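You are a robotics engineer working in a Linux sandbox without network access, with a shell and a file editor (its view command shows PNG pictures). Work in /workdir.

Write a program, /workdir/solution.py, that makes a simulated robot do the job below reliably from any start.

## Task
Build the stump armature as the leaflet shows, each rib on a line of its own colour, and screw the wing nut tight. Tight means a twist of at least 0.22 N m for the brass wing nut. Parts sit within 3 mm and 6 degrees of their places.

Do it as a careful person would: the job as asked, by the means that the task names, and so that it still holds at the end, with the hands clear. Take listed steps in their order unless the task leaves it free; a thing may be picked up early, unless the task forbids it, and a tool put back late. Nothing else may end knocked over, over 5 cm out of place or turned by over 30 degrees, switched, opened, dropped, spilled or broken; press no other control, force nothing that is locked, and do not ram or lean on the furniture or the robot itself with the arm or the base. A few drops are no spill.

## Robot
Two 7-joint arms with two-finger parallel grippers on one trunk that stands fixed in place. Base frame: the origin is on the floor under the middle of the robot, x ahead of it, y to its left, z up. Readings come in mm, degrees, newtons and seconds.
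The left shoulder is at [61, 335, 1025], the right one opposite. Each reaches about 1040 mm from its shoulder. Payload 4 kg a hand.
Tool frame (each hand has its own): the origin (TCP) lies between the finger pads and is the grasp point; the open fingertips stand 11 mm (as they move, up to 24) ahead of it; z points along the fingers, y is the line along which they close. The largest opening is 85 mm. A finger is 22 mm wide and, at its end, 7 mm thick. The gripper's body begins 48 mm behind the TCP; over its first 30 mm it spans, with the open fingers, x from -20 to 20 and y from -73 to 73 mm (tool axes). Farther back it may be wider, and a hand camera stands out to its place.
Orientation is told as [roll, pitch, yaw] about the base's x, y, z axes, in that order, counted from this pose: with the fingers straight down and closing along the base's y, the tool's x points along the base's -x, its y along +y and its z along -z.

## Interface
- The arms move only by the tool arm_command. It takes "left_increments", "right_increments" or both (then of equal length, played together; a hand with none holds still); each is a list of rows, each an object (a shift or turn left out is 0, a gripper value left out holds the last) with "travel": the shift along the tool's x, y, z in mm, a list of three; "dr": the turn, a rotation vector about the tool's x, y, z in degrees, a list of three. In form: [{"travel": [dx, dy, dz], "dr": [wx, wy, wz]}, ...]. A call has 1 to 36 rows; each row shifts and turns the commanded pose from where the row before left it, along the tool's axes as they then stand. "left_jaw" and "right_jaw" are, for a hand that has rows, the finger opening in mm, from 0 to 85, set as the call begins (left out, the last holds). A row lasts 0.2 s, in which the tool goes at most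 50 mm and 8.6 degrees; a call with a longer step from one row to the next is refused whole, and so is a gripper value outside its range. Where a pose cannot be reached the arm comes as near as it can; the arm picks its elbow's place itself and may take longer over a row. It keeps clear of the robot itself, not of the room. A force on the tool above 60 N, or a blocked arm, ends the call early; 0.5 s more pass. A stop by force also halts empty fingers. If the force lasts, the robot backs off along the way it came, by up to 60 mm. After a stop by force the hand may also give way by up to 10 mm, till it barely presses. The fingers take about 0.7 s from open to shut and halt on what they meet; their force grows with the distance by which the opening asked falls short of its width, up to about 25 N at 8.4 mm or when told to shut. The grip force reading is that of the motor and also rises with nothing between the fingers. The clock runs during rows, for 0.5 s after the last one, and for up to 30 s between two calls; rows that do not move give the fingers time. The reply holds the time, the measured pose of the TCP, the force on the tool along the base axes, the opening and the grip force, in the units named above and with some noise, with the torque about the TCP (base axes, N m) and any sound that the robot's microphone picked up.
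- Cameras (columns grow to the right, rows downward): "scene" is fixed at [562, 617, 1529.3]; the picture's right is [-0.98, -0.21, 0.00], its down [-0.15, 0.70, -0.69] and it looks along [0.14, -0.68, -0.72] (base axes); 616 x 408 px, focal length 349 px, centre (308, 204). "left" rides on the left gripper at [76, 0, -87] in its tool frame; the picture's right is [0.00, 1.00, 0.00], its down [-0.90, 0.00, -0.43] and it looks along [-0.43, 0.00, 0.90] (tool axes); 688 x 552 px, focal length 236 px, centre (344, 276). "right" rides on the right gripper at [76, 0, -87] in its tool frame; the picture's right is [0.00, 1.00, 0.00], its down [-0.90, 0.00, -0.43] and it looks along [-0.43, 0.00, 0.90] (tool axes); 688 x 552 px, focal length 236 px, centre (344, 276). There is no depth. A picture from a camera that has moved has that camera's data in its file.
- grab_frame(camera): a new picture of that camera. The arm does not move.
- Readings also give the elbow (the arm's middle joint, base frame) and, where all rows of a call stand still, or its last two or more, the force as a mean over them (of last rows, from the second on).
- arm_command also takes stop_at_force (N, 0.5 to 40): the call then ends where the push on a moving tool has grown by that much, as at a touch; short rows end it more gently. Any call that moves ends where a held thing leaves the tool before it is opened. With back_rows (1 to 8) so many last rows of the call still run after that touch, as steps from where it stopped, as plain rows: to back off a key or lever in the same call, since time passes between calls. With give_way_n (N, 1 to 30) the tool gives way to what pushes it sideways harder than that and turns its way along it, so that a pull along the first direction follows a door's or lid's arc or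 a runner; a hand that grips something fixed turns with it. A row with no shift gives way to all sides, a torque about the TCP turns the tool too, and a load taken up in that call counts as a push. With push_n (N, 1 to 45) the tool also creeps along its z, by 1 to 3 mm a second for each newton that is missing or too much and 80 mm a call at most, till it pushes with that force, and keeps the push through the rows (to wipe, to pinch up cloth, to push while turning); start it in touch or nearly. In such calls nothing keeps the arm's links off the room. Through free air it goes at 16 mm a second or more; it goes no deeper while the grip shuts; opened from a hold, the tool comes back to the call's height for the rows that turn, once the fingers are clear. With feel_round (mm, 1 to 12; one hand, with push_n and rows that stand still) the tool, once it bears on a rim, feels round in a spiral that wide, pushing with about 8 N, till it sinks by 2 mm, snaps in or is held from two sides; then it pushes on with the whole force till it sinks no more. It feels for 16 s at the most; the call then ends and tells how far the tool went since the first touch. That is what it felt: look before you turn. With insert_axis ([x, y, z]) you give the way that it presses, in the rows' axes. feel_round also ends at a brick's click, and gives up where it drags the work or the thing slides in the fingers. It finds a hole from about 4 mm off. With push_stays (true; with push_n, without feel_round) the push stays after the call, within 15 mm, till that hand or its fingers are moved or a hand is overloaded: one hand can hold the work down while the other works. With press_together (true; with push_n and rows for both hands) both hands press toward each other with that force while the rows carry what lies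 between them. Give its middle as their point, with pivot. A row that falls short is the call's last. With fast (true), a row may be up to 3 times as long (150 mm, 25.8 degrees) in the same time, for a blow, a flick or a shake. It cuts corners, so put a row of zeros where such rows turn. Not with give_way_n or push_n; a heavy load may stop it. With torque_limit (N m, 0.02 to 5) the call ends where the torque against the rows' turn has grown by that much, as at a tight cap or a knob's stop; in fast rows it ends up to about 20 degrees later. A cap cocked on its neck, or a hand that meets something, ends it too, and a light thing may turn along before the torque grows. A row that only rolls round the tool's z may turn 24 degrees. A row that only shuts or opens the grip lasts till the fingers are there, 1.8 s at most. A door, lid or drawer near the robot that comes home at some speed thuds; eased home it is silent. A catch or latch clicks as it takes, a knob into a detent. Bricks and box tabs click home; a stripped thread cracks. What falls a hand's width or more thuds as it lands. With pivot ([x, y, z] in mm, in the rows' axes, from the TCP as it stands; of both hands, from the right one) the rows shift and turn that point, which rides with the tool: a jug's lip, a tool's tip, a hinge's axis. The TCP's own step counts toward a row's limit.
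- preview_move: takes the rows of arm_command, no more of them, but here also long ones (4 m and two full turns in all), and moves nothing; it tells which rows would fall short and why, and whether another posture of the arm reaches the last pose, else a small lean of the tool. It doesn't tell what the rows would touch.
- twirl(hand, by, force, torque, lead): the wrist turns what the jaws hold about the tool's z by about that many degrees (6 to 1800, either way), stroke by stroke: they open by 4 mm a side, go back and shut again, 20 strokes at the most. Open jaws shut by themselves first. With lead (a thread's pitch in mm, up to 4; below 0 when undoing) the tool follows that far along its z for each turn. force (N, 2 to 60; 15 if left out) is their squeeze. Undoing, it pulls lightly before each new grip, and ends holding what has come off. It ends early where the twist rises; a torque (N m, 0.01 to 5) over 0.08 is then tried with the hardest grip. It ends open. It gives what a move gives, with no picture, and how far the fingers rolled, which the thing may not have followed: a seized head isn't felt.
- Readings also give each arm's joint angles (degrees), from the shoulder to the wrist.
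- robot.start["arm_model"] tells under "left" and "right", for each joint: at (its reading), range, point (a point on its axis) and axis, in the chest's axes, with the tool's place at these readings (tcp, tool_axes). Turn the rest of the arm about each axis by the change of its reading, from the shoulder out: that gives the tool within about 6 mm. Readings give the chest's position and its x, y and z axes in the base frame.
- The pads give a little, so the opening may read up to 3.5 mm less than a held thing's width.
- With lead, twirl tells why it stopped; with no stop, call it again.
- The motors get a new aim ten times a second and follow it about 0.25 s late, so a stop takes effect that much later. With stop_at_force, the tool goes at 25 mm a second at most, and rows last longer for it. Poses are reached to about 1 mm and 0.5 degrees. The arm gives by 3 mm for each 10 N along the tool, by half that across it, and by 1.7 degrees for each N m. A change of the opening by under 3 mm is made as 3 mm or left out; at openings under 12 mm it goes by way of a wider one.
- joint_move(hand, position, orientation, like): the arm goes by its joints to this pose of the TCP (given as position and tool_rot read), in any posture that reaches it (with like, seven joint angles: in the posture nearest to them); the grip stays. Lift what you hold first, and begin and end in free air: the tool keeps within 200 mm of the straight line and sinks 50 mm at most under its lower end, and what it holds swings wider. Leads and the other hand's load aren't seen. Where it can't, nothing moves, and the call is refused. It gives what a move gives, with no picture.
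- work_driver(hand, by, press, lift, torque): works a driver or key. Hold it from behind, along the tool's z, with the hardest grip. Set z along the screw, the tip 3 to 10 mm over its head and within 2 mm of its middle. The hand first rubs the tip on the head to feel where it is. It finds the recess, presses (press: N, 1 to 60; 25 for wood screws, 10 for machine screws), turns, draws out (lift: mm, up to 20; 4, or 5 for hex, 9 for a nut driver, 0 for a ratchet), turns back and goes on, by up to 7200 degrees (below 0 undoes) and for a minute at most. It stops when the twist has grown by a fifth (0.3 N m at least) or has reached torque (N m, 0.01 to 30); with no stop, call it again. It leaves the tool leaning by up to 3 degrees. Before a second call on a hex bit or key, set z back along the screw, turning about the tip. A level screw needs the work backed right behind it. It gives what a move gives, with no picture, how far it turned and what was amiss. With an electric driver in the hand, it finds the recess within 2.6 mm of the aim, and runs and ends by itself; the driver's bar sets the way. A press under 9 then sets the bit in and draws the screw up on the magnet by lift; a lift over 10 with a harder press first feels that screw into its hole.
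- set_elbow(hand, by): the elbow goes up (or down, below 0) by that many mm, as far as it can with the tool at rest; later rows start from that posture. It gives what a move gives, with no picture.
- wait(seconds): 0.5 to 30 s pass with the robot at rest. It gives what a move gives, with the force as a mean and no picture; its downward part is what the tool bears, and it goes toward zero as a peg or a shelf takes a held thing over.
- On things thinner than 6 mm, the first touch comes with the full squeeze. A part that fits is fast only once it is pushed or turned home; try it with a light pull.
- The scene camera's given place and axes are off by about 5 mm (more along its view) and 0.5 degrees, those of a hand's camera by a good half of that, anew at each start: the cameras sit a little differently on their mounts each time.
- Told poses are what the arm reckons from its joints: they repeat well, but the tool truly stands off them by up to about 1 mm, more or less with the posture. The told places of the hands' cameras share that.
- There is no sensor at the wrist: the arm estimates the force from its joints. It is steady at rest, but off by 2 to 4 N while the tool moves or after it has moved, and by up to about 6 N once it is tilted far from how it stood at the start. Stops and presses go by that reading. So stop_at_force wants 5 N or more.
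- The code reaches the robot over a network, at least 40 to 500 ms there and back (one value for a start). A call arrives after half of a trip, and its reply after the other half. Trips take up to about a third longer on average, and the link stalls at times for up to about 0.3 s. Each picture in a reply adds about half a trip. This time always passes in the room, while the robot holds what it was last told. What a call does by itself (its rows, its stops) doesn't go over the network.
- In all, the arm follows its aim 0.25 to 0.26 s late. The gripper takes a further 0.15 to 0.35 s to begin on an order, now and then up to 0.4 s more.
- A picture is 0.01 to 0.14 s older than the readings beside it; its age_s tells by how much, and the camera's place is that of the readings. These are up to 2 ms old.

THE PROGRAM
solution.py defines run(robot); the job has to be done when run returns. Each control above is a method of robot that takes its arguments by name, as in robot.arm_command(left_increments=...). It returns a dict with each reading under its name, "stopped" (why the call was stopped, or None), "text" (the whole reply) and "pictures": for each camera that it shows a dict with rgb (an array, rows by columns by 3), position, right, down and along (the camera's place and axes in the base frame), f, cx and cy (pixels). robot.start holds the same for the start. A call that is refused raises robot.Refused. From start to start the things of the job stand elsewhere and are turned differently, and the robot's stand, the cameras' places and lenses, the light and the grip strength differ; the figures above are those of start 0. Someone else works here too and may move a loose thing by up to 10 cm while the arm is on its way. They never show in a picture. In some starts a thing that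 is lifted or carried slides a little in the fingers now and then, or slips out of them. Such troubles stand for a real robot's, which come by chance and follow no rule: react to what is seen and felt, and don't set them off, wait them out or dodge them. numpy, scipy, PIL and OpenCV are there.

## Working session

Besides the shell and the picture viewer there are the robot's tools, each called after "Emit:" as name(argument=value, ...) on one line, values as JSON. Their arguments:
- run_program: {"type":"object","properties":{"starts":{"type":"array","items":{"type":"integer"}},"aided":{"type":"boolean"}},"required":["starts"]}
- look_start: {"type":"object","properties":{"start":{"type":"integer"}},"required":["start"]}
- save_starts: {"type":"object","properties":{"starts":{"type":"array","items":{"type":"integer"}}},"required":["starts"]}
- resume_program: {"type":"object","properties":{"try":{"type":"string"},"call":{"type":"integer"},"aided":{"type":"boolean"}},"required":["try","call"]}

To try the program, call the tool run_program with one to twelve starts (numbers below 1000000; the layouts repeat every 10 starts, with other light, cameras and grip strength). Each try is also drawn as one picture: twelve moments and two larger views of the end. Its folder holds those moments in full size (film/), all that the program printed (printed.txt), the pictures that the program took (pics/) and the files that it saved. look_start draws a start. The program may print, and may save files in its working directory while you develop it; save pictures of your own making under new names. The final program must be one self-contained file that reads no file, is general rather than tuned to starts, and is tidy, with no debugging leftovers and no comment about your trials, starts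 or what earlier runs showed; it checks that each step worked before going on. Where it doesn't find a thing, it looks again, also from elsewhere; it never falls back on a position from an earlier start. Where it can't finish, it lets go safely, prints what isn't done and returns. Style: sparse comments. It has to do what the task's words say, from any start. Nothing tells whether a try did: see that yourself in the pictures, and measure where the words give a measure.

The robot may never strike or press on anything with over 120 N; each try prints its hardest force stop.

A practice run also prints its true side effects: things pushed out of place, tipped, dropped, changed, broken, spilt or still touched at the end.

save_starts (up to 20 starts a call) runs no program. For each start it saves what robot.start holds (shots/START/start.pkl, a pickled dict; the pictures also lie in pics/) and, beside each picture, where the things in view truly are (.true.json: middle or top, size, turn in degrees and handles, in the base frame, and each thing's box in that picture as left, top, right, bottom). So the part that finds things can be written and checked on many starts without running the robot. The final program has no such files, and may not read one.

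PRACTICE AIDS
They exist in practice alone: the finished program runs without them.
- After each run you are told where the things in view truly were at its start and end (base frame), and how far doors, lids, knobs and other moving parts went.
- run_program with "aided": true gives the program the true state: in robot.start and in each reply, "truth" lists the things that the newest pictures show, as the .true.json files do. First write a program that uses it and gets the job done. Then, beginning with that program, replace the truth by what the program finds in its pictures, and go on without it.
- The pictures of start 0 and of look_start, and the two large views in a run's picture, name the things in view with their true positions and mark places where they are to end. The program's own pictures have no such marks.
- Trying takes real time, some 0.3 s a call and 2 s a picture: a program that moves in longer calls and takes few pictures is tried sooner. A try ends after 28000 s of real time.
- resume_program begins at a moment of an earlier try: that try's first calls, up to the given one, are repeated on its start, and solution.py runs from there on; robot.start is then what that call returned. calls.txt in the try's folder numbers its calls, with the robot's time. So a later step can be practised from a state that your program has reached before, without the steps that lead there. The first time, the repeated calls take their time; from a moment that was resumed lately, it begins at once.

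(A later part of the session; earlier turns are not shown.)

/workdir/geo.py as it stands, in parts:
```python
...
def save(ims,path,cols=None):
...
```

Emit:
run_program(starts=[10,11,12,13,14,15,16,18], aided=true)

```text
start 10: the program ran to its end; ended at 79 s after 52 calls; force stops 0; side effects: none; picture: runs/006_start10/film.png
truly, at the start (base frame, mm): armature base middle [673.0, -114.0, 834.0], turned -81.0 degrees; large slotted disc middle [610.0, 103.0, 752.0], turned -88.0 degrees; spacer tube middle [706.0, 210.0, 750.0], turned -76.0 degrees; small slotted disc middle [607.0, 262.0, 752.0], turned -55.0 degrees; spacer tube middle [719.0, 265.0, 750.0], turned -106.0 degrees; small slotted disc middle [780.0, 89.0, 752.0], turned -32.0 degrees; spacer tube middle [667.0, 358.0, 750.0], turned -82.0 degrees; red root rib middle [754.0, -302.0, 811.0], turned -1.0 degrees; blue branch rib middle [749.0, -440.0, 811.0], turned -1.0 degrees; red root rib middle [753.0, -348.0, 811.0], turned -1.0 degrees; blue branch rib middle [749.0, -486.0, 811.0], turned -1.0 degrees; red root rib middle [753.0, -394.0, 811.0], turned -1.0 degrees; blue branch rib middle [748.0, -532.0, 811.0], turned -1.0 degrees; branch stub middle [601.0, -273.0, 762.0], turned -105.0 degrees; branch stub middle [608.0, -363.0, 762.0], turned -89.0 degrees; branch stub middle [608.0, -412.0, 762.0], turned -96.0 degrees
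truly, at the end (base frame, mm): armature base middle [673.0, -114.0, 834.0], turned -81.0 degrees; large slotted disc middle [610.0, 103.0, 752.0], turned -88.0 degrees; spacer tube middle [706.0, 210.0, 750.0], turned -76.0 degrees; small slotted disc middle [607.0, 262.0, 752.0], turned -55.0 degrees; spacer tube middle [719.0, 265.0, 750.0], turned -106.0 degrees; small slotted disc middle [780.0, 89.0, 752.0], turned -32.0 degrees; spacer tube middle [667.0, 358.0, 750.0], turned -82.0 degrees; red root rib middle [754.0, -302.0, 811.0], turned -1.0 degrees; blue branch rib middle [749.0, -440.0, 811.0], turned -1.0 degrees; red root rib middle [753.0, -348.0, 811.0], turned -1.0 degrees; blue branch rib middle [749.0, -486.0, 811.0], turned -1.0 degrees; red root rib middle [753.0, -394.0, 811.0], turned -1.0 degrees; blue branch rib middle [748.0, -532.0, 811.0], turned -1.0 degrees; branch stub middle [601.0, -273.0, 762.0], turned -105.0 degrees; branch stub middle [608.0, -363.0, 762.0], turned -89.0 degrees; branch stub middle [608.0, -412.0, 762.0], turned -96.0 degrees
, 218.3, 830.0] err [0.5, 0.7, 0.4] [-0.0, 0.2, -0.1] F [1.2, -0.3, 1.4] w 50.4 [7, 46, -4, 124, -1, -44, 4]   
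41 l play [674.2, 269.5, 830.0] err [0.4, -0.7, 0.2] [0.2, -0.2, 0.1] F [2.2, -0.6, 2.2] w 50.4 [4, 46, -2, 123, -1, -44, 3]   
42 l play [622.0, 356.0, 830.0] err [-0.6, -0.0, 0.0] [-0.3, -0.2, -0.3] F [1.9, -1.2, 3.0] w 50.4 [-4, 45, -1, 133, 1, -54, 0]   
44 l play [650.0, 250.0, 950.0] err [1.2, 0.2, 0.7] [-0.1, -0.0, 0.0] F [1.9, 0.5, 2.3] w 50.4 [20, 27, 7, 123, -27, -26, 12]   
47 l play [520.0, 330.0, 1050.0] err [1.0, -0.4, -0.4] [0.1, 0.2, 0.2] F [-0.6, -0.6, 0.6] w 50.4 [25, 15, 33, 91, -10, 66, 9]   
48 r play [560.0, -340.0, 1000.0] err [-0.2, 0.6, -0.4] [-0.1, -0.0, 0.3] F [-1.0, -1.0, 0.9] w 85.2 [-3, 21, -3, 90, 1, 59, 0]   
50 r play [569.3, -150.7, 980.0] err [0.6, 0.1, 0.2] [-0.1, 0.2, -0.3] F [-1.1, -1.2, 0.5] w 85.2 [13, 20, -9, 101, 6, 35, -6]   
53 r play [682.9, -173.2, 975.0] err [-0.5, 0.3, -0.3] [0.3, -0.2, -0.0] F [0.5, -0.2, 0.0] w 85.2 [0, 53, -30, 41, 14, 88, 81]   
58 r play [643.5, -61.8, 975.0] err [0.3, -0.7, -0.2] [0.0, -0.0, 0.2] F [-0.6, -1.4, 1.0] w 85.2 [34, 51, 13, 42, 0, 88, -86]   
62 r play [616.4, -134.0, 965.0] err [-0.3, -0.3, 0.7] [-0.3, 0.0, 0.2] F [-2.3, 0.3, -2.0] w 85.2 [46, 25, 36, 121, 48, -19, -53]   
65 r play [530.0, -340.0, 900.0] err [-1.3, 1.2, -0.1] [0.5, -0.1, -0.1] F [0.5, -0.6, 1.3] w 85.2 [-34, 33, -47, 105, 34, 46, -29]   
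66 r play [600.0, -400.0, 960.0] err [-0.1, -0.2, -0.9] [-0.0, 0.4, -0.0] F [-0.8, -0.7, -0.5] w 85.2 [-36, 38, -48, 84, 31, 62, -16]   
68 r play [700.0, -400.0, 940.0] err [0.6, -0.5, -0.1] [-0.4, 0.3, -0.1] F [-1.4, -0.8, 0.3] w 85.2 [-28, 47, -44, 69, 36, 62, -16]   
71 r play [556.3, -277.8, 950.0] err [0.2, 0.7, -0.1] [-0.2, -0.0, 0.2] F [-2.7, 0.2, -0.9] w 85.2 [42, 20, 45, 138, 34, -27, -36]   
72 r play [556.3, -277.8, 850.0] err [-0.2, -0.9, -0.4] [0.1, -0.1, -0.1] F [-2.9, 0.1, -0.8] w 40.0 [36, 43, 42, 142, 25, -54, -34]   
74 r play [556.1, -278.7, 950.0] err [-0.6, 0.0, 0.1] [0.1, -0.0, -0.1] F [-2.3, -0.3, -2.2] w 40.0 [41, 20, 45, 138, 34, -28, -36]   
75 r play [563.1, -360.4, 950.0] err [0.1, 0.4, -0.2] [0.3, -0.1, 0.3] F [-3.0, 0.5, -0.4] w 40.0 [33, 21, 47, 137, 37, -29, -40]   
77 r play [563.1, -360.4, 850.0] err [0.7, 0.2, 0.9] [0.1, -0.0, -0.4] F [-3.5, -0.1, -0.9] w 40.0 [28, 43, 44, 141, 26, -53, -37]   
79 r play [563.8, -360.2, 950.0] err [0.5, 0.0, -1.5] [0.0, -0.0, -0.2] F [-2.3, -0.1, -0.3] w 40.0 [34, 21, 48, 137, 36, -28, -40]

start 11: the program ran to its end; ended at 106 s after 52 calls; force stops 0; side effects: none; picture: runs/006_start11/film.png
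truly, at the start (base frame, mm): armature base middle [655.0, -108.0, 834.0], turned -84.0 degrees; large slotted disc middle [626.0, 97.0, 752.0], turned -92.0 degrees; spacer tube middle [674.0, 215.0, 750.0], turned -106.0 degrees; small slotted disc middle [578.0, 253.0, 752.0], turned -71.0 degrees; spacer tube middle [730.0, 220.0, 750.0], turned -98.0 degrees; small slotted disc middle [770.0, 108.0, 752.0], turned -69.0 degrees; spacer tube middle [618.0, 358.0, 750.0], turned -96.0 degrees; red root rib middle [769.0, -291.0, 811.0], turned -4.0 degrees; blue branch rib middle [756.0, -428.0, 811.0], turned -4.0 degrees; red root rib middle [765.0, -337.0, 811.0], turned -4.0 degrees; blue branch rib middle [752.0, -474.0, 811.0], turned -4.0 degrees; red root rib middle [762.0, -383.0, 811.0], turned -4.0 degrees; blue branch rib middle [749.0, -520.0, 811.0], turned -4.0 degrees; branch stub middle [582.0, -257.0, 762.0], turned -97.0 degrees; branch stub middle [632.0, -302.0, 762.0], turned -120.0 degrees; branch stub middle [662.0, -402.0, 762.0], turned -64.0 degrees
truly, at the end (base frame, mm): armature base middle [655.0, -108.0, 834.0], turned -84.0 degrees; large slotted disc middle [626.0, 97.0, 752.0], turned -92.0 degrees; spacer tube middle [674.0, 215.0, 750.0], turned -106.0 degrees; small slotted disc middle [578.0, 253.0, 752.0], turned -71.0 degrees; spacer tube middle [730.0, 220.0, 750.0], turned -98.0 degrees; small slotted disc middle [770.0, 108.0, 752.0], turned -69.0 degrees; spacer tube middle [618.0, 358.0, 750.0], turned -96.0 degrees; red root rib middle [769.0, -291.0, 811.0], turned -4.0 degrees; blue branch rib middle [756.0, -428.0, 811.0], turned -4.0 degrees; red root rib middle [765.0, -337.0, 811.0], turned -4.0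 degrees; blue branch rib middle [752.0, -474.0, 811.0], turned -4.0 degrees; red root rib middle [762.0, -383.0, 811.0], turned -4.0 degrees; blue branch rib middle [749.0, -520.0, 811.0], turned -4.0 degrees; branch stub middle [582.0, -257.0, 762.0], turned -97.0 degrees; branch stub middle [632.0, -302.0, 762.0], turned -120.0 degrees; branch stub middle [662.0, -402.0, 762.0], turned -64.0 degrees
err [-0.8, 0.2, 0.2] [-0.0, 0.1, -0.2] F [-0.4, -0.6, 1.0] w 50.4 [-17, 54, -38, 129, -18, -55, 37]   
53 l play [685.6, 227.4, 830.0] err [0.1, 0.6, -0.7] [0.0, 0.1, 0.1] F [0.8, 1.2, -0.4] w 50.4 [-16, 54, -36, 119, -20, -47, 40]   
56 l play [573.1, 355.8, 830.0] err [-0.4, -0.0, 0.0] [-0.3, -0.0, 0.1] F [-0.7, 0.1, 1.6] w 50.4 [-29, 53, -35, 141, -14, -66, 30]   
59 l play [650.0, 250.0, 950.0] err [-0.3, -1.6, 0.7] [0.3, 0.0, -0.1] F [-0.4, 1.3, -0.5] w 50.4 [-12, 33, -38, 122, -50, -41, 46]   
62 l play [520.0, 330.0, 1050.0] err [-1.3, -0.5, -0.2] [0.0, -0.1, 0.0] F [0.6, -1.4, 0.3] w 50.4 [-45, 28, -69, 89, -150, -72, 153]   
64 r play [560.0, -340.0, 1000.0] err [-0.2, 0.5, -0.9] [-0.1, 0.2, -0.1] F [-0.5, -0.4, -0.9] w 85.2 [-3, 22, -2, 90, 1, 59, 0]   
67 r play [552.0, -146.6, 980.0] err [-0.8, 0.2, 1.0] [0.1, -0.2, 0.2] F [-2.7, -0.3, -0.2] w 85.2 [13, 18, -10, 104, 6, 33, -5]   
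71 r play [666.0, -167.0, 975.0] err [0.4, -0.5, 0.5] [0.1, 0.0, 0.2] F [-0.2, 0.6, -1.5] w 85.2 [0, 51, -30, 46, 13, 86, 80]   
77 r play [624.5, -56.3, 975.0] err [0.1, -0.5, -0.7] [-0.1, 0.0, -0.4] F [0.3, 0.7, -0.9] w 85.2 [35, 48, 12, 47, 1, 85, -87]   
82 r play [598.8, -129.1, 965.0] err [-0.1, 0.7, -0.5] [0.0, -0.1, -0.0] F [-0.8, -1.5, 1.1] w 85.2 [53, 25, 43, 124, 49, -22, -55]   
87 r play [530.0, -340.0, 900.0] err [0.1, -0.1, 0.3] [0.1, -0.0, -0.1] F [0.3, 0.2, -0.7] w 85.2 [-33, 32, -46, 104, 34, 46, -29]   
89 r play [600.0, -400.0, 960.0] err [0.3, 0.0, 0.8] [0.0, 0.2, -0.0] F [-0.6, -0.9, 0.3] w 85.2 [-35, 37, -47, 83, 30, 62, -16]   
91 r play [700.0, -400.0, 940.0] err [0.9, 1.1, -0.5] [0.0, 0.1, -0.0] F [-1.7, 0.0, -0.7] w 85.2 [-28, 47, -44, 69, 36, 61, -16]   
95 r play [555.0, -293.0, 950.0] err [-0.1, -1.0, 0.1] [-0.2, -0.3, -0.1] F [0.7, -2.2, -0.7] w 85.2 [-70, 62, -84, 114, 42, 26, 30]   
97 r play [555.0, -293.0, 850.0] err [-1.0, -0.1, -0.8] [-0.0, -0.1, 0.1] F [-0.8, -3.9, 1.5] w 40.0 [-64, 67, -68, 118, 50, 13, 32]   
100 r play [554.0, -293.1, 950.0] err [-0.1, -0.8, 0.2] [-0.2, 0.0, -0.1] F [-1.6, -1.8, 0.4] w 40.0 [-70, 61, -84, 114, 41, 26, 31]   
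102 r play [587.1, -304.3, 950.0] err [0.3, 0.1, 0.1] [0.1, 0.1, 0.5] F [-3.8, 0.5, 1.2] w 40.0 [-6, 20, -10, 131, -6, -21, 8]   
104 r play [587.1, -304.3, 850.0] err [0.5, 0.7, -0.1] [0.1, -0.2, -0.1] F [-2.1, 0.0, 0.6] w 40.0 [-4, 38, -9, 136, -5, -44, 8]   
106 r play [587.6, -303.6, 950.0] err [-0.1, -0.1, 0.0] [0.1, 0.0, 0.0] F [-2.3, 0.1, 1.3] w 40.0 [-5, 19, -9, 132, -7, -21, 8]

start 12: the program ran to its end; ended at 82 s after 52 calls; force stops 0; side effects: none; picture: runs/006_start12/film.png
truly, at the start (base frame, mm): armature base middle [683.0, -105.0, 834.0], turned -93.0 degrees; large slotted disc middle [606.0, 95.0, 752.0], turned -86.0 degrees; spacer tube middle [836.0, 81.0, 750.0], turned -96.0 degrees; small slotted disc middle [637.0, 278.0, 752.0], turned -60.0 degrees; spacer tube middle [728.0, 255.0, 750.0], turned -90.0 degrees; small slotted disc middle [731.0, 96.0, 752.0], turned -90.0 degrees; spacer tube middle [746.0, 346.0, 750.0], turned -79.0 degrees; red root rib middle [741.0, -272.0, 811.0], turned -1.0 degrees; blue branch rib middle [735.0, -410.0, 811.0], turned -1.0 degrees; red root rib middle [740.0, -318.0, 811.0], turned -1.0 degrees; blue branch rib middle [734.0, -456.0, 811.0], turned -1.0 degrees; red root rib middle [739.0, -364.0, 811.0], turned -1.0 degrees; blue branch rib middle [732.0, -502.0, 811.0], turned -1.0 degrees; branch stub middle [634.0, -250.0, 762.0], turned -84.0 degrees; branch stub middle [560.0, -315.0, 762.0], turned -69.0 degrees; branch stub middle [563.0, -430.0, 762.0], turned -107.0 degrees
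truly, at the end (base frame, mm): armature base middle [683.0, -105.0, 834.0], turned -93.0 degrees; large slotted disc middle [606.0, 95.0, 752.0], turned -86.0 degrees; spacer tube middle [836.0, 81.0, 750.0], turned -96.0 degrees; small slotted disc middle [637.0, 278.0, 752.0], turned -60.0 degrees; spacer tube middle [728.0, 255.0, 750.0], turned -90.0 degrees; small slotted disc middle [731.0, 96.0, 752.0], turned -90.0 degrees; spacer tube middle [746.0, 346.0, 750.0], turned -79.0 degrees; red root rib middle [741.0, -272.0, 811.0], turned -1.0 degrees; blue branch rib middle [735.0, -410.0, 811.0], turned -1.0 degrees; red root rib middle [740.0, -318.0, 811.0], turned -1.0 degrees; blue branch rib middle [734.0, -456.0, 811.0], turned -1.0 degrees; red root rib middle [739.0, -364.0, 811.0], turned -1.0 degrees; blue branch rib middle [732.0, -502.0, 811.0], turned -1.0 degrees; branch stub middle [634.0, -250.0, 762.0], turned -84.0 degrees; branch stub middle [560.0, -315.0, 762.0], turned -69.0 degrees; branch stub middle [563.0, -430.0, 762.0], turned -107.0 degrees
ay [793.2, 94.8, 830.0] err [0.7, -0.4, 0.0] [-0.2, 0.1, -0.1] F [-0.5, -0.3, 2.0] w 50.5 [14, 55, -5, 92, -5, -21, 8]   
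41 l play [683.3, 260.1, 830.0] err [-0.6, -0.4, 0.4] [-0.1, 0.0, -0.2] F [0.1, -0.8, 0.5] w 50.5 [3, 47, -4, 121, -2, -42, 4]   
43 l play [701.0, 345.0, 830.0] err [-0.1, -0.1, -0.3] [0.1, 0.0, 0.1] F [0.1, -0.8, -0.1] w 50.5 [-3, 47, -2, 118, -1, -40, 2]   
46 l play [650.0, 250.0, 950.0] err [0.5, 0.3, -0.8] [0.0, 0.0, 0.1] F [-0.1, 0.4, 1.2] w 50.5 [19, 27, 6, 123, -24, -26, 11]   
48 l play [520.0, 330.0, 1050.0] err [-0.4, -0.1, 0.9] [-0.1, -0.2, 0.1] F [1.1, -0.7, 0.6] w 50.5 [25, 15, 33, 92, -10, 66, 10]   
50 r play [560.0, -340.0, 1000.0] err [-0.1, 0.9, -0.2] [-0.1, 0.0, -0.0] F [-1.0, 1.3, -1.3] w 85.3 [-2, 21, -1, 90, 0, 59, 1]   
51 r play [579.6, -142.5, 980.0] err [0.0, -0.5, -0.5] [0.1, 0.1, 0.0] F [-1.2, 2.0, 0.7] w 85.3 [14, 21, -8, 99, 5, 35, -4]   
55 r play [693.4, -164.1, 975.0] err [-0.5, -0.1, 0.2] [0.3, 0.1, -0.0] F [0.1, 1.3, 1.2] w 85.3 [2, 56, -28, 35, 13, 91, 82]   
60 r play [653.1, -53.0, 975.0] err [0.2, 0.2, 0.1] [-0.0, 0.1, -0.2] F [0.3, 1.5, -1.3] w 85.3 [33, 54, 13, 36, 0, 91, -86]   
64 r play [626.6, -125.5, 965.0] err [0.5, -0.9, -0.3] [-0.2, -0.1, 0.1] F [-1.2, 3.4, 0.5] w 85.3 [44, 26, 34, 119, 49, -18, -54]   
67 r play [530.0, -340.0, 900.0] err [0.6, -0.1, -0.1] [0.3, -0.4, 0.1] F [-0.9, 2.9, -0.8] w 85.3 [-33, 32, -46, 104, 34, 46, -29]   
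68 r play [600.0, -400.0, 960.0] err [0.1, 0.2, -0.2] [0.0, 0.3, 0.1] F [-0.3, 1.6, 0.1] w 85.3 [-35, 37, -47, 84, 30, 62, -15]   
70 r play [700.0, -400.0, 940.0] err [0.4, 0.2, -0.1] [-0.2, 0.4, 0.0] F [0.6, 1.3, 0.2] w 85.3 [-28, 47, -43, 69, 35, 62, -15]   
73 r play [589.4, -256.3, 950.0] err [0.9, -0.1, 0.0] [0.0, -0.3, 0.1] F [0.8, 3.8, -1.1] w 85.3 [41, 23, 43, 132, 37, -26, -42]   
74 r play [589.4, -256.3, 850.0] err [-0.1, -0.9, -0.8] [-0.0, -0.2, -0.0] F [-0.7, 3.1, -0.1] w 39.7 [37, 44, 42, 136, 26, -49, -38]   
77 r play [589.3, -257.2, 950.0] err [0.1, 1.0, -1.4] [-0.0, -0.0, -0.0] F [-0.3, 3.8, -1.5] w 39.7 [41, 23, 43, 132, 37, -26, -42]   
80 r play [529.2, -347.8, 950.0] err [-0.5, 0.3, 0.0] [-0.3, -0.0, -0.3] F [-1.6, 3.7, -0.1] w 39.7 [-11, 26, 27, 120, 103, -64, -42]   
81 r play [529.2, -347.8, 850.0] err [-0.1, 0.1, 0.0] [0.2, 0.0, -0.2] F [0.3, 2.8, 2.1] w 39.7 [-15, 41, 24, 124, 90, -64, -22]   
82 r play [529.1, -347.7, 950.0] err [-0.2, 0.2, 0.9] [-0.1, 0.1, -0.1] F [-0.5, 3.0, -0.3] w 39.7 [-12, 26, 26, 120, 103, -63, -42]

start 13: the program ran to its end; ended at 80 s after 52 calls; force stops 0; side effects: none; picture: runs/006_start13/film.png
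truly, at the start (base frame, mm): armature base middle [636.0, -103.0, 834.0], turned -98.0 degrees; large slotted disc middle [641.0, 105.0, 752.0], turned -90.0 degrees; spacer tube middle [728.0, 204.0, 750.0], turned -85.0 degrees; small slotted disc middle [625.0, 279.0, 752.0], turned -59.0 degrees; spacer tube middle [724.0, 247.0, 750.0], turned -88.0 degrees; small slotted disc middle [786.0, 104.0, 752.0], turned -52.0 degrees; spacer tube middle [770.0, 346.0, 750.0], turned -70.0 degrees; red root rib middle [744.0, -325.0, 811.0], turned 1.0 degrees; blue branch rib middle [744.0, -463.0, 811.0], turned 1.0 degrees; red root rib middle [745.0, -371.0, 811.0], turned 1.0 degrees; blue branch rib middle [744.0, -509.0, 811.0], turned 1.0 degrees; red root rib middle [746.0, -417.0, 811.0], turned 1.0 degrees; blue branch rib middle [745.0, -555.0, 811.0], turned 1.0 degrees; branch stub middle [632.0, -268.0, 762.0], turned -101.0 degrees; branch stub middle [582.0, -334.0, 762.0], turned -71.0 degrees; branch stub middle [647.0, -394.0, 762.0], turned -124.0 degrees
truly, at the end (base frame, mm): armature base middle [636.0, -103.0, 834.0], turned -98.0 degrees; large slotted disc middle [641.0, 105.0, 752.0], turned -90.0 degrees; spacer tube middle [728.0, 204.0, 750.0], turned -85.0 degrees; small slotted disc middle [625.0, 279.0, 752.0], turned -59.0 degrees; spacer tube middle [724.0, 247.0, 750.0], turned -88.0 degrees; small slotted disc middle [786.0, 104.0, 752.0], turned -52.0 degrees; spacer tube middle [770.0, 346.0, 750.0], turned -70.0 degrees; red root rib middle [744.0, -325.0, 811.0], turned 1.0 degrees; blue branch rib middle [744.0, -463.0, 811.0], turned 1.0 degrees; red root rib middle [745.0, -371.0, 811.0], turned 1.0 degrees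; blue branch rib middle [744.0, -509.0, 811.0], turned 1.0 degrees; red root rib middle [746.0, -417.0, 811.0], turned 1.0 degrees; blue branch rib middle [745.0, -555.0, 811.0], turned 1.0 degrees; branch stub middle [632.0, -268.0, 762.0], turned -101.0 degrees; branch stub middle [582.0, -334.0, 762.0], turned -71.0 degrees; branch stub middle [647.0, -394.0, 762.0], turned -124.0 degrees
0, 4]   
41 l play [683.8, 212.4, 830.0] err [0.9, -1.3, -0.7] [-0.0, 0.1, -0.0] F [0.2, 1.4, 1.0] w 50.5 [9, 47, -2, 119, -1, -41, 2]   
42 l play [679.4, 252.6, 830.0] err [-0.3, -0.7, 0.0] [-0.0, 0.1, -0.2] F [0.6, 0.9, 0.3] w 50.5 [6, 46, -2, 121, 0, -43, 1]   
44 l play [725.0, 345.0, 830.0] err [0.4, 0.1, -0.1] [-0.0, 0.1, -0.2] F [0.0, 1.3, 0.4] w 50.5 [-1, 48, 0, 114, 1, -36, -1]   
46 l play [650.0, 250.0, 950.0] err [0.0, 0.6, -0.2] [0.1, 0.1, 0.1] F [1.1, 0.5, 0.3] w 50.5 [21, 27, 9, 124, -21, -25, 8]   
48 l play [520.0, 330.0, 1050.0] err [-1.2, -1.0, 0.0] [-0.2, -0.5, 0.2] F [0.7, -0.1, -0.9] w 50.5 [26, 14, 33, 92, -10, 66, 9]   
50 r play [560.0, -340.0, 1000.0] err [-0.2, -0.1, -0.2] [-0.2, 0.2, 0.3] F [-0.2, -0.3, 0.1] w 85.1 [-3, 21, -2, 89, 1, 59, 1]   
51 r play [533.7, -143.5, 980.0] err [0.1, 0.2, 0.7] [-0.2, -0.1, -0.4] F [0.5, 0.5, 0.4] w 85.1 [14, 16, -10, 107, 6, 33, -6]   
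55 r play [648.1, -161.8, 975.0] err [0.2, 0.3, -0.3] [0.3, -0.2, -0.1] F [0.3, 0.7, 1.5] w 85.1 [-1, 48, -31, 52, 13, 82, 80]   
60 r play [604.6, -51.9, 975.0] err [0.1, 0.2, 0.6] [0.1, -0.0, 0.0] F [-0.3, 1.7, -0.8] w 85.1 [37, 45, 12, 53, 1, 82, -87]   
64 r play [580.2, -125.1, 965.0] err [-0.4, -0.3, 0.7] [0.2, 0.1, 0.1] F [-0.6, 1.0, -1.2] w 85.1 [58, 24, 48, 126, 51, -24, -57]   
67 r play [530.0, -340.0, 900.0] err [0.3, -0.7, 1.2] [-0.1, 0.2, 0.1] F [0.2, 0.7, 0.6] w 85.1 [39, 35, 61, 106, 137, -52, -139]   
69 r play [600.0, -400.0, 960.0] err [0.3, -0.7, -0.9] [-0.0, 0.3, 0.1] F [0.1, 0.3, -1.0] w 85.1 [26, 39, 61, 86, 139, -68, -140]   
70 r play [700.0, -400.0, 940.0] err [-0.2, 0.1, 0.2] [-0.2, 0.3, -0.1] F [-0.2, 0.8, 0.3] w 85.1 [19, 48, 56, 71, 133, -67, -144]   
73 r play [587.3, -272.9, 950.0] err [0.1, -0.3, -0.2] [-0.1, -0.3, -0.2] F [1.4, 1.3, 1.9] w 85.1 [49, 27, 57, 133, 46, -32, -53]   
75 r play [587.3, -272.9, 850.0] err [0.3, 0.5, 0.0] [-0.1, -0.4, 0.3] F [1.1, 2.2, -1.5] w 39.6 [43, 48, 53, 137, 32, -54, -47]   
76 r play [587.6, -272.4, 950.0] err [-0.1, -0.3, 0.9] [-0.1, -0.1, 0.1] F [0.5, 2.5, 0.3] w 39.6 [48, 27, 57, 133, 47, -32, -53]   
78 r play [550.0, -365.6, 950.0] err [0.6, 0.4, 0.3] [0.0, 0.0, -0.1] F [1.4, 0.8, 2.2] w 39.6 [-1, 32, 44, 117, 99, -73, -43]   
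79 r play [550.0, -365.6, 850.0] err [-0.1, 0.4, -1.0] [0.3, 0.2, -0.1] F [0.2, 1.6, 1.4] w 39.6 [-5, 46, 39, 121, 87, -75, -26]   
80 r play [549.9, -365.2, 950.0] err [-0.4, 0.1, 0.5] [-0.1, 0.1, -0.1] F [-0.2, 2.9, 1.4] w 39.6 [-1, 32, 44, 117, 99, -73, -43]

start 14: the program ran to its end; ended at 79 s after 52 calls; force stops 0; side effects: none; picture: runs/006_start14/film.png
truly, at the start (base frame, mm): armature base middle [693.0, -113.0, 834.0], turned -86.0 degrees; large slotted disc middle [575.0, 90.0, 752.0], turned -76.0 degrees; spacer tube middle [745.0, 188.0, 750.0], turned -119.0 degrees; small slotted disc middle [634.0, 242.0, 752.0], turned -47.0 degrees; spacer tube middle [777.0, 265.0, 750.0], turned -82.0 degrees; small slotted disc middle [767.0, 86.0, 752.0], turned -73.0 degrees; spacer tube middle [657.0, 341.0, 750.0], turned -92.0 degrees; red root rib middle [769.0, -278.0, 811.0], turned -7.0 degrees; blue branch rib middle [750.0, -415.0, 811.0], turned -7.0 degrees; red root rib middle [764.0, -324.0, 811.0], turned -7.0 degrees; blue branch rib middle [744.0, -460.0, 811.0], turned -7.0 degrees; red root rib middle [758.0, -369.0, 811.0], turned -7.0 degrees; blue branch rib middle [739.0, -506.0, 811.0], turned -7.0 degrees; branch stub middle [572.0, -281.0, 762.0], turned -123.0 degrees; branch stub middle [520.0, -260.0, 762.0], turned -101.0 degrees; branch stub middle [654.0, -394.0, 762.0], turned -109.0 degrees
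truly, at the end (base frame, mm): armature base middle [693.0, -113.0, 834.0], turned -86.0 degrees; large slotted disc middle [575.0, 90.0, 752.0], turned -76.0 degrees; spacer tube middle [745.0, 188.0, 750.0], turned -119.0 degrees; small slotted disc middle [634.0, 242.0, 752.0], turned -47.0 degrees; spacer tube middle [777.0, 265.0, 750.0], turned -82.0 degrees; small slotted disc middle [767.0, 86.0, 752.0], turned -73.0 degrees; spacer tube middle [657.0, 341.0, 750.0], turned -92.0 degrees; red root rib middle [769.0, -278.0, 811.0], turned -7.0 degrees; blue branch rib middle [750.0, -415.0, 811.0], turned -7.0 degrees; red root rib middle [764.0, -324.0, 811.0], turned -7.0 degrees; blue branch rib middle [744.0, -460.0, 811.0], turned -7.0 degrees; red root rib middle [758.0, -369.0, 811.0], turned -7.0 degrees; blue branch rib middle [739.0, -506.0, 811.0], turned -7.0 degrees; branch stub middle [572.0, -281.0, 762.0], turned -123.0 degrees; branch stub middle [520.0, -260.0, 762.0], turned -101.0 degrees; branch stub middle [654.0, -394.0, 762.0], turned -109.0 degrees
play [700.9, 197.2, 830.0] err [-0.1, -1.6, -0.8] [-0.1, 0.1, 0.0] F [0.2, 0.7, -0.7] w 50.4 [7, 48, -6, 115, -4, -38, 7]   
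42 l play [732.2, 269.1, 830.0] err [0.0, 0.5, 0.1] [-0.1, 0.0, 0.2] F [0.7, 1.6, 0.3] w 50.4 [2, 49, -4, 112, -3, -35, 5]   
43 l play [612.0, 340.2, 830.0] err [-0.5, -0.4, 1.0] [-0.1, 0.2, -0.1] F [0.9, 1.3, 0.0] w 50.4 [-4, 45, -3, 135, -1, -54, 3]   
45 l play [650.0, 250.0, 950.0] err [0.0, 1.1, -1.1] [0.0, 0.1, -0.1] F [0.1, 1.7, 0.1] w 50.4 [16, 27, 3, 123, -25, -26, 14]   
48 l play [520.0, 330.0, 1050.0] err [0.6, 0.2, -1.0] [0.2, -0.2, 0.1] F [0.0, 2.2, 1.7] w 50.4 [24, 15, 31, 92, -9, 66, 9]   
50 r play [560.0, -340.0, 1000.0] err [0.0, 0.2, -0.3] [-0.2, 0.2, 0.1] F [0.0, -3.5, -0.7] w 85.1 [-3, 22, -3, 89, 1, 59, 0]   
52 r play [589.0, -148.8, 980.0] err [-0.2, 0.1, 0.1] [-0.1, -0.1, -0.0] F [-0.6, -1.8, -0.7] w 85.1 [13, 22, -9, 98, 6, 35, -5]   
55 r play [702.4, -172.3, 975.0] err [0.9, -0.2, 1.1] [0.3, 0.0, -0.1] F [-1.0, -5.1, -0.3] w 85.1 [2, 58, -29, 31, 14, 93, 82]   
60 r play [663.9, -60.5, 975.0] err [-0.1, -0.4, -1.2] [-0.2, -0.0, -0.0] F [-0.2, -3.2, 0.3] w 85.1 [32, 55, 12, 33, 1, 92, -86]   
64 r play [636.3, -132.5, 965.0] err [-0.3, -0.3, 0.0] [0.2, 0.1, -0.1] F [-1.2, -2.0, -0.3] w 85.1 [40, 26, 29, 117, 46, -16, -51]   
66 r play [530.0, -340.0, 900.0] err [0.2, -0.8, 0.4] [0.3, 0.0, 0.1] F [-0.7, -1.7, 0.0] w 85.1 [-30, 31, -42, 104, 30, 45, -25]   
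68 r play [600.0, -400.0, 960.0] err [0.6, 0.1, -0.2] [0.1, 0.1, 0.1] F [0.4, -2.9, -0.3] w 85.1 [-33, 36, -42, 84, 27, 60, -13]   
69 r play [700.0, -400.0, 940.0] err [0.1, 0.2, -0.4] [-0.1, 0.2, 0.1] F [0.0, -2.6, 0.4] w 85.1 [-26, 46, -40, 69, 32, 60, -14]   
72 r play [543.4, -315.8, 950.0] err [-0.1, 0.4, -0.1] [-0.2, -0.2, -0.1] F [-1.3, -2.9, -0.2] w 85.1 [-73, 59, -82, 116, 36, 24, 35]   
74 r play [543.4, -315.8, 850.0] err [-0.3, 0.7, -0.4] [0.1, -0.2, 0.1] F [0.3, -3.1, -0.8] w 39.5 [-68, 65, -67, 120, 44, 10, 38]   
75 r play [543.1, -315.1, 950.0] err [0.2, 0.0, 0.8] [-0.2, -0.0, -0.0] F [-0.9, -2.3, 0.2] w 39.5 [-73, 59, -83, 116, 37, 25, 35]   
76 r play [493.4, -296.3, 950.0] err [0.2, 0.2, -0.6] [-0.1, -0.2, -0.3] F [-2.3, -2.0, 0.2] w 39.5 [-78, 58, -85, 123, 37, 23, 35]   
77 r play [493.4, -296.3, 850.0] err [-0.4, 1.1, -0.3] [0.2, 0.2, 0.1] F [-1.0, -3.4, 0.6] w 39.5 [-70, 64, -67, 127, 46, 8, 38]   
79 r play [493.0, -295.2, 950.0] err [0.4, -1.0, 0.6] [-0.0, 0.2, -0.0] F [-1.3, -1.2, 0.4] w 39.5 [-78, 59, -86, 123, 37, 24, 34]

start 15: the program ran to its end; ended at 87 s after 52 calls; force stops 0; side effects: none; picture: runs/006_start15/film.png
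truly, at the start (base frame, mm): armature base middle [647.0, -116.0, 834.0], turned -90.0 degrees; large slotted disc middle [577.0, 93.0, 752.0], turned -77.0 degrees; spacer tube middle [842.0, 120.0, 750.0], turned -103.0 degrees; small slotted disc middle [625.0, 244.0, 752.0], turned -65.0 degrees; spacer tube middle [732.0, 201.0, 750.0], turned -104.0 degrees; small slotted disc middle [750.0, 72.0, 752.0], turned -59.0 degrees; spacer tube middle [736.0, 317.0, 750.0], turned -84.0 degrees; red root rib middle [734.0, -302.0, 811.0], turned -1.0 degrees; blue branch rib middle [728.0, -440.0, 811.0], turned -1.0 degrees; red root rib middle [733.0, -348.0, 811.0], turned -1.0 degrees; blue branch rib middle [727.0, -486.0, 811.0], turned -1.0 degrees; red root rib middle [732.0, -394.0, 811.0], turned -1.0 degrees; blue branch rib middle [726.0, -532.0, 811.0], turned -1.0 degrees; branch stub middle [556.0, -296.0, 762.0], turned -76.0 degrees; branch stub middle [635.0, -316.0, 762.0], turned -79.0 degrees; branch stub middle [535.0, -385.0, 762.0], turned -125.0 degrees
truly, at the end (base frame, mm): armature base middle [647.0, -116.0, 834.0], turned -90.0 degrees; large slotted disc middle [577.0, 93.0, 752.0], turned -77.0 degrees; spacer tube middle [842.0, 120.0, 750.0], turned -103.0 degrees; small slotted disc middle [625.0, 244.0, 752.0], turned -65.0 degrees; spacer tube middle [732.0, 201.0, 750.0], turned -104.0 degrees; small slotted disc middle [750.0, 72.0, 752.0], turned -59.0 degrees; spacer tube middle [736.0, 317.0, 750.0], turned -84.0 degrees; red root rib middle [734.0, -302.0, 811.0], turned -1.0 degrees; blue branch rib middle [728.0, -440.0, 811.0], turned -1.0 degrees; red root rib middle [733.0, -348.0, 811.0], turned -1.0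 degrees; blue branch rib middle [727.0, -486.0, 811.0], turned -1.0 degrees; red root rib middle [732.0, -394.0, 811.0], turned -1.0 degrees; blue branch rib middle [726.0, -532.0, 811.0], turned -1.0 degrees; branch stub middle [556.0, -296.0, 762.0], turned -76.0 degrees; branch stub middle [635.0, -316.0, 762.0], turned -79.0 degrees; branch stub middle [535.0, -385.0, 762.0], turned -125.0 degrees
, 830.0] err [-0.9, -1.7, 0.4] [-0.1, -0.2, -0.1] F [-1.0, -2.3, 0.4] w 50.5 [13, 54, -4, 93, -4, -23, 6]   
45 l play [687.8, 209.5, 830.0] err [-0.1, -0.9, 0.4] [-0.0, -0.2, -0.1] F [-1.0, -2.0, 0.4] w 50.5 [8, 47, -4, 119, -2, -41, 4]   
47 l play [691.0, 317.9, 830.0] err [-0.8, 0.8, 0.4] [-0.0, -0.2, 0.2] F [0.1, -2.7, 1.0] w 50.5 [0, 47, -2, 120, -1, -42, 2]   
49 l play [650.0, 250.0, 950.0] err [0.5, -0.4, -0.7] [0.1, -0.0, 0.1] F [-0.4, -2.1, 0.2] w 50.5 [16, 27, 4, 124, -18, -26, 9]   
52 l play [520.0, 330.0, 1050.0] err [0.6, 0.3, 0.8] [-0.1, -0.0, 0.2] F [-1.4, -0.6, -0.5] w 50.5 [25, 15, 33, 91, -10, 66, 10]   
53 r play [560.0, -340.0, 1000.0] err [0.3, 0.3, -0.4] [0.1, 0.0, 0.0] F [-1.8, -1.8, -0.7] w 85.1 [-2, 21, -1, 90, 0, 59, 1]   
55 r play [543.7, -153.8, 980.0] err [-0.6, -0.4, -0.5] [-0.3, 0.0, -0.1] F [0.7, 0.3, -2.0] w 85.1 [14, 17, -8, 106, 5, 33, -5]   
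58 r play [657.5, -175.1, 975.0] err [0.3, 0.4, 0.6] [0.3, 0.2, 0.2] F [-1.0, -1.6, -0.9] w 85.1 [-2, 50, -31, 49, 13, 84, 80]   
64 r play [616.9, -64.1, 975.0] err [0.1, 0.4, -0.9] [-0.1, -0.2, -0.2] F [-1.9, -1.3, -1.2] w 85.1 [36, 46, 14, 51, 0, 83, -86]   
68 r play [590.7, -136.6, 965.0] err [-0.4, -1.0, -0.5] [0.1, 0.1, -0.1] F [0.8, 1.5, 0.2] w 85.1 [55, 25, 46, 125, 50, -24, -56]   
72 r play [530.0, -340.0, 900.0] err [0.9, 0.2, 0.0] [0.4, -0.2, 0.4] F [-3.1, 0.0, -1.3] w 85.1 [-34, 34, -49, 104, 36, 47, -30]   
74 r play [600.0, -400.0, 960.0] err [0.1, -0.7, 0.2] [0.2, 0.0, 0.2] F [-0.7, -2.2, -0.6] w 85.1 [-37, 38, -50, 84, 32, 62, -16]   
75 r play [700.0, -400.0, 940.0] err [0.5, 0.3, 0.1] [-0.2, 0.4, -0.2] F [-1.8, -1.5, -1.0] w 85.1 [-28, 48, -46, 69, 38, 62, -17]   
78 r play [526.5, -330.0, 950.0] err [-0.4, -0.0, -0.7] [-0.2, -0.4, -0.3] F [-0.5, -0.2, 1.5] w 85.1 [-78, 61, -86, 119, 44, 25, 28]   
80 r play [526.5, -330.0, 850.0] err [0.7, 0.3, -0.4] [-0.0, -0.2, 0.0] F [-0.5, -0.2, -0.2] w 40.3 [-72, 66, -68, 122, 54, 11, 29]   
81 r play [527.2, -329.7, 950.0] err [0.3, 0.7, 0.1] [-0.1, -0.1, -0.2] F [-2.6, 1.1, -0.2] w 40.3 [-77, 62, -86, 118, 45, 26, 27]   
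84 r play [590.0, -317.2, 950.0] err [0.2, -0.4, -0.9] [0.3, 0.0, 0.3] F [-2.0, -0.6, -1.4] w 40.3 [-10, 20, -13, 131, -8, -21, 11]   
85 r play [590.0, -317.2, 850.0] err [-0.0, -0.2, -0.3] [-0.2, 0.2, -0.2] F [-0.2, 0.5, -0.7] w 40.3 [-7, 38, -11, 135, -7, -43, 10]   
87 r play [590.0, -317.4, 950.0] err [0.2, -0.6, 1.0] [-0.1, 0.1, -0.1] F [0.6, 1.0, -2.8] w 40.3 [-7, 20, -10, 131, -10, -20, 11]

start 16: the program ran to its end; ended at 81 s after 52 calls; force stops 0; side effects: none; picture: runs/006_start16/film.png
truly, at the start (base frame, mm): armature base middle [636.0, -107.0, 834.0], turned -81.0 degrees; large slotted disc middle [628.0, 97.0, 752.0], turned -94.0 degrees; spacer tube middle [708.0, 201.0, 750.0], turned -122.0 degrees; small slotted disc middle [580.0, 244.0, 752.0], turned -70.0 degrees; spacer tube middle [758.0, 195.0, 750.0], turned -77.0 degrees; small slotted disc middle [768.0, 100.0, 752.0], turned -48.0 degrees; spacer tube middle [707.0, 355.0, 750.0], turned -123.0 degrees; red root rib middle [780.0, -313.0, 811.0], turned -11.0 degrees; blue branch rib middle [751.0, -448.0, 811.0], turned -11.0 degrees; red root rib middle [771.0, -358.0, 811.0], turned -11.0 degrees; blue branch rib middle [743.0, -493.0, 811.0], turned -11.0 degrees; red root rib middle [763.0, -403.0, 811.0], turned -11.0 degrees; blue branch rib middle [734.0, -538.0, 811.0], turned -11.0 degrees; branch stub middle [566.0, -259.0, 762.0], turned -82.0 degrees; branch stub middle [542.0, -319.0, 762.0], turned -79.0 degrees; branch stub middle [606.0, -322.0, 762.0], turned -53.0 degrees
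truly, at the end (base frame, mm): armature base middle [636.0, -107.0, 834.0], turned -81.0 degrees; large slotted disc middle [628.0, 97.0, 752.0], turned -94.0 degrees; spacer tube middle [708.0, 201.0, 750.0], turned -122.0 degrees; small slotted disc middle [580.0, 244.0, 752.0], turned -70.0 degrees; spacer tube middle [758.0, 195.0, 750.0], turned -77.0 degrees; small slotted disc middle [768.0, 100.0, 752.0], turned -48.0 degrees; spacer tube middle [707.0, 355.0, 750.0], turned -123.0 degrees; red root rib middle [780.0, -313.0, 811.0], turned -11.0 degrees; blue branch rib middle [751.0, -448.0, 811.0], turned -11.0 degrees; red root rib middle [771.0, -358.0, 811.0], turned -11.0 degrees; blue branch rib middle [743.0, -493.0, 811.0], turned -11.0 degrees; red root rib middle [763.0, -403.0, 811.0], turned -11.0 degrees; blue branch rib middle [734.0, -538.0, 811.0], turned -11.0 degrees; branch stub middle [566.0, -259.0, 762.0], turned -82.0 degrees; branch stub middle [542.0, -319.0, 762.0], turned -79.0 degrees; branch stub middle [606.0, -322.0, 762.0], turned -53.0 degrees
0] err [-0.1, 0.1, 1.2] [-0.4, -0.0, -0.4] F [0.4, 2.6, -0.2] w 50.4 [-5, 49, -21, 123, -10, -46, 21]   
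40 l play [713.8, 203.6, 830.0] err [0.6, -0.3, -0.5] [-0.0, 0.4, 0.3] F [-0.9, 0.2, 0.1] w 50.4 [-2, 50, -19, 113, -13, -37, 22]   
42 l play [662.0, 353.3, 830.0] err [-0.4, 0.7, 0.2] [-0.2, -0.1, -0.2] F [-0.6, 1.3, 0.0] w 50.4 [-16, 48, -18, 125, -8, -47, 17]   
44 l play [650.0, 250.0, 950.0] err [-0.3, -0.4, -0.2] [0.0, 0.1, 0.1] F [-0.5, 0.6, -0.4] w 50.4 [4, 28, -14, 123, -39, -31, 29]   
47 l play [520.0, 330.0, 1050.0] err [-0.8, -0.7, -0.3] [0.3, -0.3, -0.0] F [0.5, 0.5, 0.5] w 50.4 [40, 18, 54, 92, -17, 68, 17]   
49 r play [560.0, -340.0, 1000.0] err [-0.2, -1.2, 0.6] [-0.1, 0.1, -0.1] F [0.1, 0.5, -1.1] w 85.2 [-4, 21, -3, 89, 1, 59, 0]   
51 r play [533.5, -146.9, 980.0] err [-0.6, 0.4, 0.5] [-0.2, 0.0, -0.0] F [1.4, 0.6, -0.8] w 85.2 [12, 16, -11, 107, 7, 33, -6]   
54 r play [647.7, -165.8, 975.0] err [0.4, -0.2, 0.0] [0.3, 0.1, 0.2] F [-0.6, 1.4, -0.9] w 85.2 [-2, 48, -32, 52, 13, 83, 80]   
59 r play [604.9, -55.7, 975.0] err [0.0, 0.1, -0.1] [-0.4, -0.1, -0.1] F [0.6, -0.7, 0.1] w 85.2 [38, 45, 14, 53, 1, 82, -87]   
64 r play [580.1, -128.7, 965.0] err [0.2, 0.4, -0.1] [0.4, 0.1, -0.1] F [1.0, 3.1, -1.7] w 85.2 [56, 24, 47, 127, 49, -24, -55]   
68 r play [530.0, -340.0, 900.0] err [0.3, 0.2, -0.1] [-0.1, 0.1, -0.1] F [-0.2, 0.8, -1.2] w 85.2 [36, 33, 56, 107, 141, -50, -143]   
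69 r play [600.0, -400.0, 960.0] err [0.1, 0.5, -0.6] [0.0, 0.1, -0.0] F [-0.4, -0.4, -0.2] w 85.2 [24, 37, 56, 86, 142, -66, -143]   
71 r play [700.0, -400.0, 940.0] err [-0.1, 0.4, -0.4] [0.2, 0.1, -0.0] F [-1.2, 1.5, -1.1] w 85.2 [18, 47, 51, 72, 136, -65, -146]   
74 r play [539.0, -295.0, 950.0] err [0.3, -0.5, -0.7] [-0.1, -0.3, -0.0] F [3.1, 2.7, -1.7] w 85.2 [-7, 27, 23, 119, 103, -62, -43]   
76 r play [539.0, -295.0, 850.0] err [-0.4, 0.4, 0.2] [-0.1, -0.1, 0.1] F [1.6, 3.1, 0.1] w 40.4 [-11, 41, 19, 122, 91, -61, -24]   
77 r play [538.6, -294.6, 950.0] err [-0.1, 0.7, 0.6] [-0.1, 0.0, 0.1] F [2.2, 3.4, -2.5] w 40.4 [-8, 27, 23, 118, 104, -62, -44]   
78 r play [511.0, -351.6, 950.0] err [0.4, 0.2, -0.4] [0.0, 0.0, -0.0] F [1.8, 3.4, -1.9] w 40.4 [-14, 25, 26, 123, 104, -64, -40]   
79 r play [511.0, -351.6, 850.0] err [-0.1, -0.7, -0.3] [0.0, 0.0, 0.1] F [1.9, 2.7, -1.1] w 40.4 [-17, 40, 23, 126, 91, -64, -20]   
81 r play [510.9, -352.3, 950.0] err [0.4, 0.5, 0.4] [-0.2, 0.2, -0.1] F [1.6, 2.0, -2.7] w 40.4 [-15, 25, 25, 122, 104, -63, -41]

start 18: the program ran to its end; ended at 89 s after 52 calls; force stops 0; side effects: none; picture: runs/006_start18/film.png
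truly, at the start (base frame, mm): armature base middle [692.0, -126.0, 834.0], turned -89.0 degrees; large slotted disc middle [581.0, 67.0, 752.0], turned -103.0 degrees; spacer tube middle [675.0, 250.0, 750.0], turned -96.0 degrees; small slotted disc middle [582.0, 232.0, 752.0], turned -68.0 degrees; spacer tube middle [738.0, 185.0, 750.0], turned -67.0 degrees; small slotted disc middle [759.0, 91.0, 752.0], turned -33.0 degrees; spacer tube middle [676.0, 354.0, 750.0], turned -124.0 degrees; red root rib middle [735.0, -304.0, 811.0], turned 3.0 degrees; blue branch rib middle [738.0, -442.0, 811.0], turned 3.0 degrees; red root rib middle [737.0, -350.0, 811.0], turned 3.0 degrees; blue branch rib middle [741.0, -488.0, 811.0], turned 3.0 degrees; red root rib middle [739.0, -396.0, 811.0], turned 3.0 degrees; blue branch rib middle [743.0, -534.0, 811.0], turned 3.0 degrees; branch stub middle [622.0, -285.0, 762.0], turned -67.0 degrees; branch stub middle [632.0, -352.0, 762.0], turned -70.0 degrees; branch stub middle [546.0, -289.0, 762.0], turned -77.0 degrees
truly, at the end (base frame, mm): armature base middle [692.0, -126.0, 834.0], turned -89.0 degrees; large slotted disc middle [581.0, 67.0, 752.0], turned -103.0 degrees; spacer tube middle [675.0, 250.0, 750.0], turned -96.0 degrees; small slotted disc middle [582.0, 232.0, 752.0], turned -68.0 degrees; spacer tube middle [738.0, 185.0, 750.0], turned -67.0 degrees; small slotted disc middle [759.0, 91.0, 752.0], turned -33.0 degrees; spacer tube middle [676.0, 354.0, 750.0], turned -124.0 degrees; red root rib middle [735.0, -304.0, 811.0], turned 3.0 degrees; blue branch rib middle [738.0, -442.0, 811.0], turned 3.0 degrees; red root rib middle [737.0, -350.0, 811.0], turned 3.0 degrees; blue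 branch rib middle [741.0, -488.0, 811.0], turned 3.0 degrees; red root rib middle [739.0, -396.0, 811.0], turned 3.0 degrees; blue branch rib middle [743.0, -534.0, 811.0], turned 3.0 degrees; branch stub middle [632.0, -352.0, 762.0], turned -70.0 degrees; branch stub middle [546.0, -289.0, 762.0], turned -77.0 degrees; crown ring middle [877.0, 241.0, 754.0], turned -99.0 degrees
, 0.3, -0.3] [-0.2, -0.1, -0.1] F [-0.2, -3.2, 0.5] w 50.5 [-39, 95, -87, 129, -30, -84, 95]   
46 l play [694.0, 194.5, 830.0] err [0.2, -0.3, -0.3] [0.1, 0.2, 0.3] F [-0.5, -2.0, 0.0] w 50.5 [-31, 94, -88, 115, -32, -75, 100]   
49 l play [631.0, 352.3, 830.0] err [-0.2, 0.8, 0.6] [-0.1, -0.1, -0.0] F [-0.6, -2.3, 0.5] w 50.5 [-49, 95, -87, 130, -30, -85, 94]   
50 l play [650.0, 250.0, 950.0] err [0.4, -0.5, 0.2] [-0.0, 0.0, -0.0] F [-0.7, -2.3, 0.6] w 50.5 [-31, 80, -100, 121, -48, -95, 90]   
52 l play [520.0, 330.0, 1050.0] err [0.0, 0.3, 0.1] [-0.1, -0.2, -0.2] F [0.2, -0.2, -0.5] w 50.5 [-42, 60, -113, 89, -113, -104, 124]   
54 r play [560.0, -340.0, 1000.0] err [0.2, 0.7, -0.4] [-0.1, 0.2, -0.0] F [-0.1, -3.8, 0.0] w 85.1 [-3, 22, -3, 89, 1, 59, 0]   
56 r play [587.4, -159.9, 980.0] err [0.2, -0.3, 0.8] [-0.2, 0.0, 0.1] F [-0.2, -2.0, 1.5] w 85.1 [11, 22, -9, 98, 6, 36, -5]   
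59 r play [700.3, -185.4, 975.0] err [-0.8, -0.4, -0.3] [0.3, 0.1, -0.2] F [-0.5, -1.3, -0.1] w 85.1 [0, 56, -29, 34, 14, 91, 81]   
64 r play [663.9, -73.0, 975.0] err [0.2, -0.5, -0.7] [-0.0, -0.0, -0.2] F [0.7, -1.9, 1.1] w 85.1 [31, 54, 12, 35, 0, 91, -86]   
69 r play [634.9, -144.5, 965.0] err [-0.0, 0.7, 0.9] [0.0, -0.4, -0.0] F [-1.4, 1.4, 1.9] w 85.1 [42, 26, 32, 118, 46, -18, -51]   
72 r play [530.0, -340.0, 900.0] err [0.4, 0.1, -0.2] [0.1, -0.1, 0.3] F [1.5, -0.8, 0.3] w 85.1 [-31, 32, -42, 104, 31, 45, -26]   
74 r play [600.0, -400.0, 960.0] err [0.5, -0.7, -0.6] [0.1, 0.1, 0.2] F [-1.2, -1.5, 0.3] w 85.1 [-35, 36, -45, 84, 29, 61, -14]   
75 r play [700.0, -400.0, 940.0] err [0.2, -0.2, -1.2] [0.0, 0.2, -0.2] F [-0.4, -2.0, 1.2] w 85.1 [-26, 46, -40, 69, 32, 60, -14]   
79 r play [577.1, -288.7, 950.0] err [-0.1, -0.5, 0.7] [-0.0, 0.1, -0.1] F [-0.4, -1.1, 0.7] w 85.1 [36, 21, 41, 134, 34, -26, -37]   
81 r play [577.1, -288.7, 850.0] err [0.4, -0.3, -0.4] [0.2, -0.2, -0.1] F [-0.9, 1.6, 2.8] w 39.9 [32, 42, 38, 139, 24, -50, -33]   
83 r play [577.5, -289.0, 950.0] err [-0.4, 0.8, -0.5] [-0.2, 0.1, 0.0] F [-1.0, -0.3, 1.0] w 39.9 [36, 21, 40, 134, 33, -26, -36]   
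85 r play [587.0, -350.3, 950.0] err [0.3, 0.1, -0.3] [-0.1, 0.0, 0.0] F [0.0, 0.2, 1.5] w 39.9 [29, 22, 40, 133, 34, -25, -38]   
86 r play [587.0, -350.3, 850.0] err [-0.3, -0.5, 0.4] [-0.1, -0.1, 0.0] F [-0.3, 0.0, 0.7] w 39.9 [27, 43, 40, 137, 25, -49, -36]   
88 r play [586.7, -350.8, 950.0] err [1.1, -0.1, -0.3] [-0.0, 0.1, 0.0] F [-0.8, -0.8, 0.8] w 39.9 [30, 22, 42, 133, 36, -26, -40]
```

```bash
cd /workdir
ls runs/006_start10; cat > dv.py <<'E'
import sys,pickle,glob,numpy as np,cv2
from PIL import Image
from geo import save
np.set_printoptions(precision=2,suppress=True,linewidth=160)
def lab(im,t):
    im=np.ascontiguousarray(im).copy();cv2.putText(im,str(t),(3,14),0,.5,(255,255,0),1);return im
E
python3 - <<'E'
from dv import *
LOG,T=pickle.load(open('runs/006_start14/log.pkl','rb'))
save([lab(cv2.resize(l[1]['rgb'],None,fx=.5,fy=.5,interpolation=cv2.INTER_AREA),l[5]) for l in LOG],'v/a.png',5)
ims=[]
for s in (10,11,12,13,14,15,16,18):
    LOG,T=pickle.load(open(f'runs/006_start{s}/log.pkl','rb'))
    ims.append(lab(LOG[0][1]['rgb'][60:400,130:630],s))
    ims.append(lab([l for l in LOG if l[5]=='survey'][1][1]['rgb'][60:400,130:630],s))
save(ims,'v/b.png',4)
E
```

```text
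calls.txt
film
film.png
log.pkl
pics
printed.txt
solution.py
```

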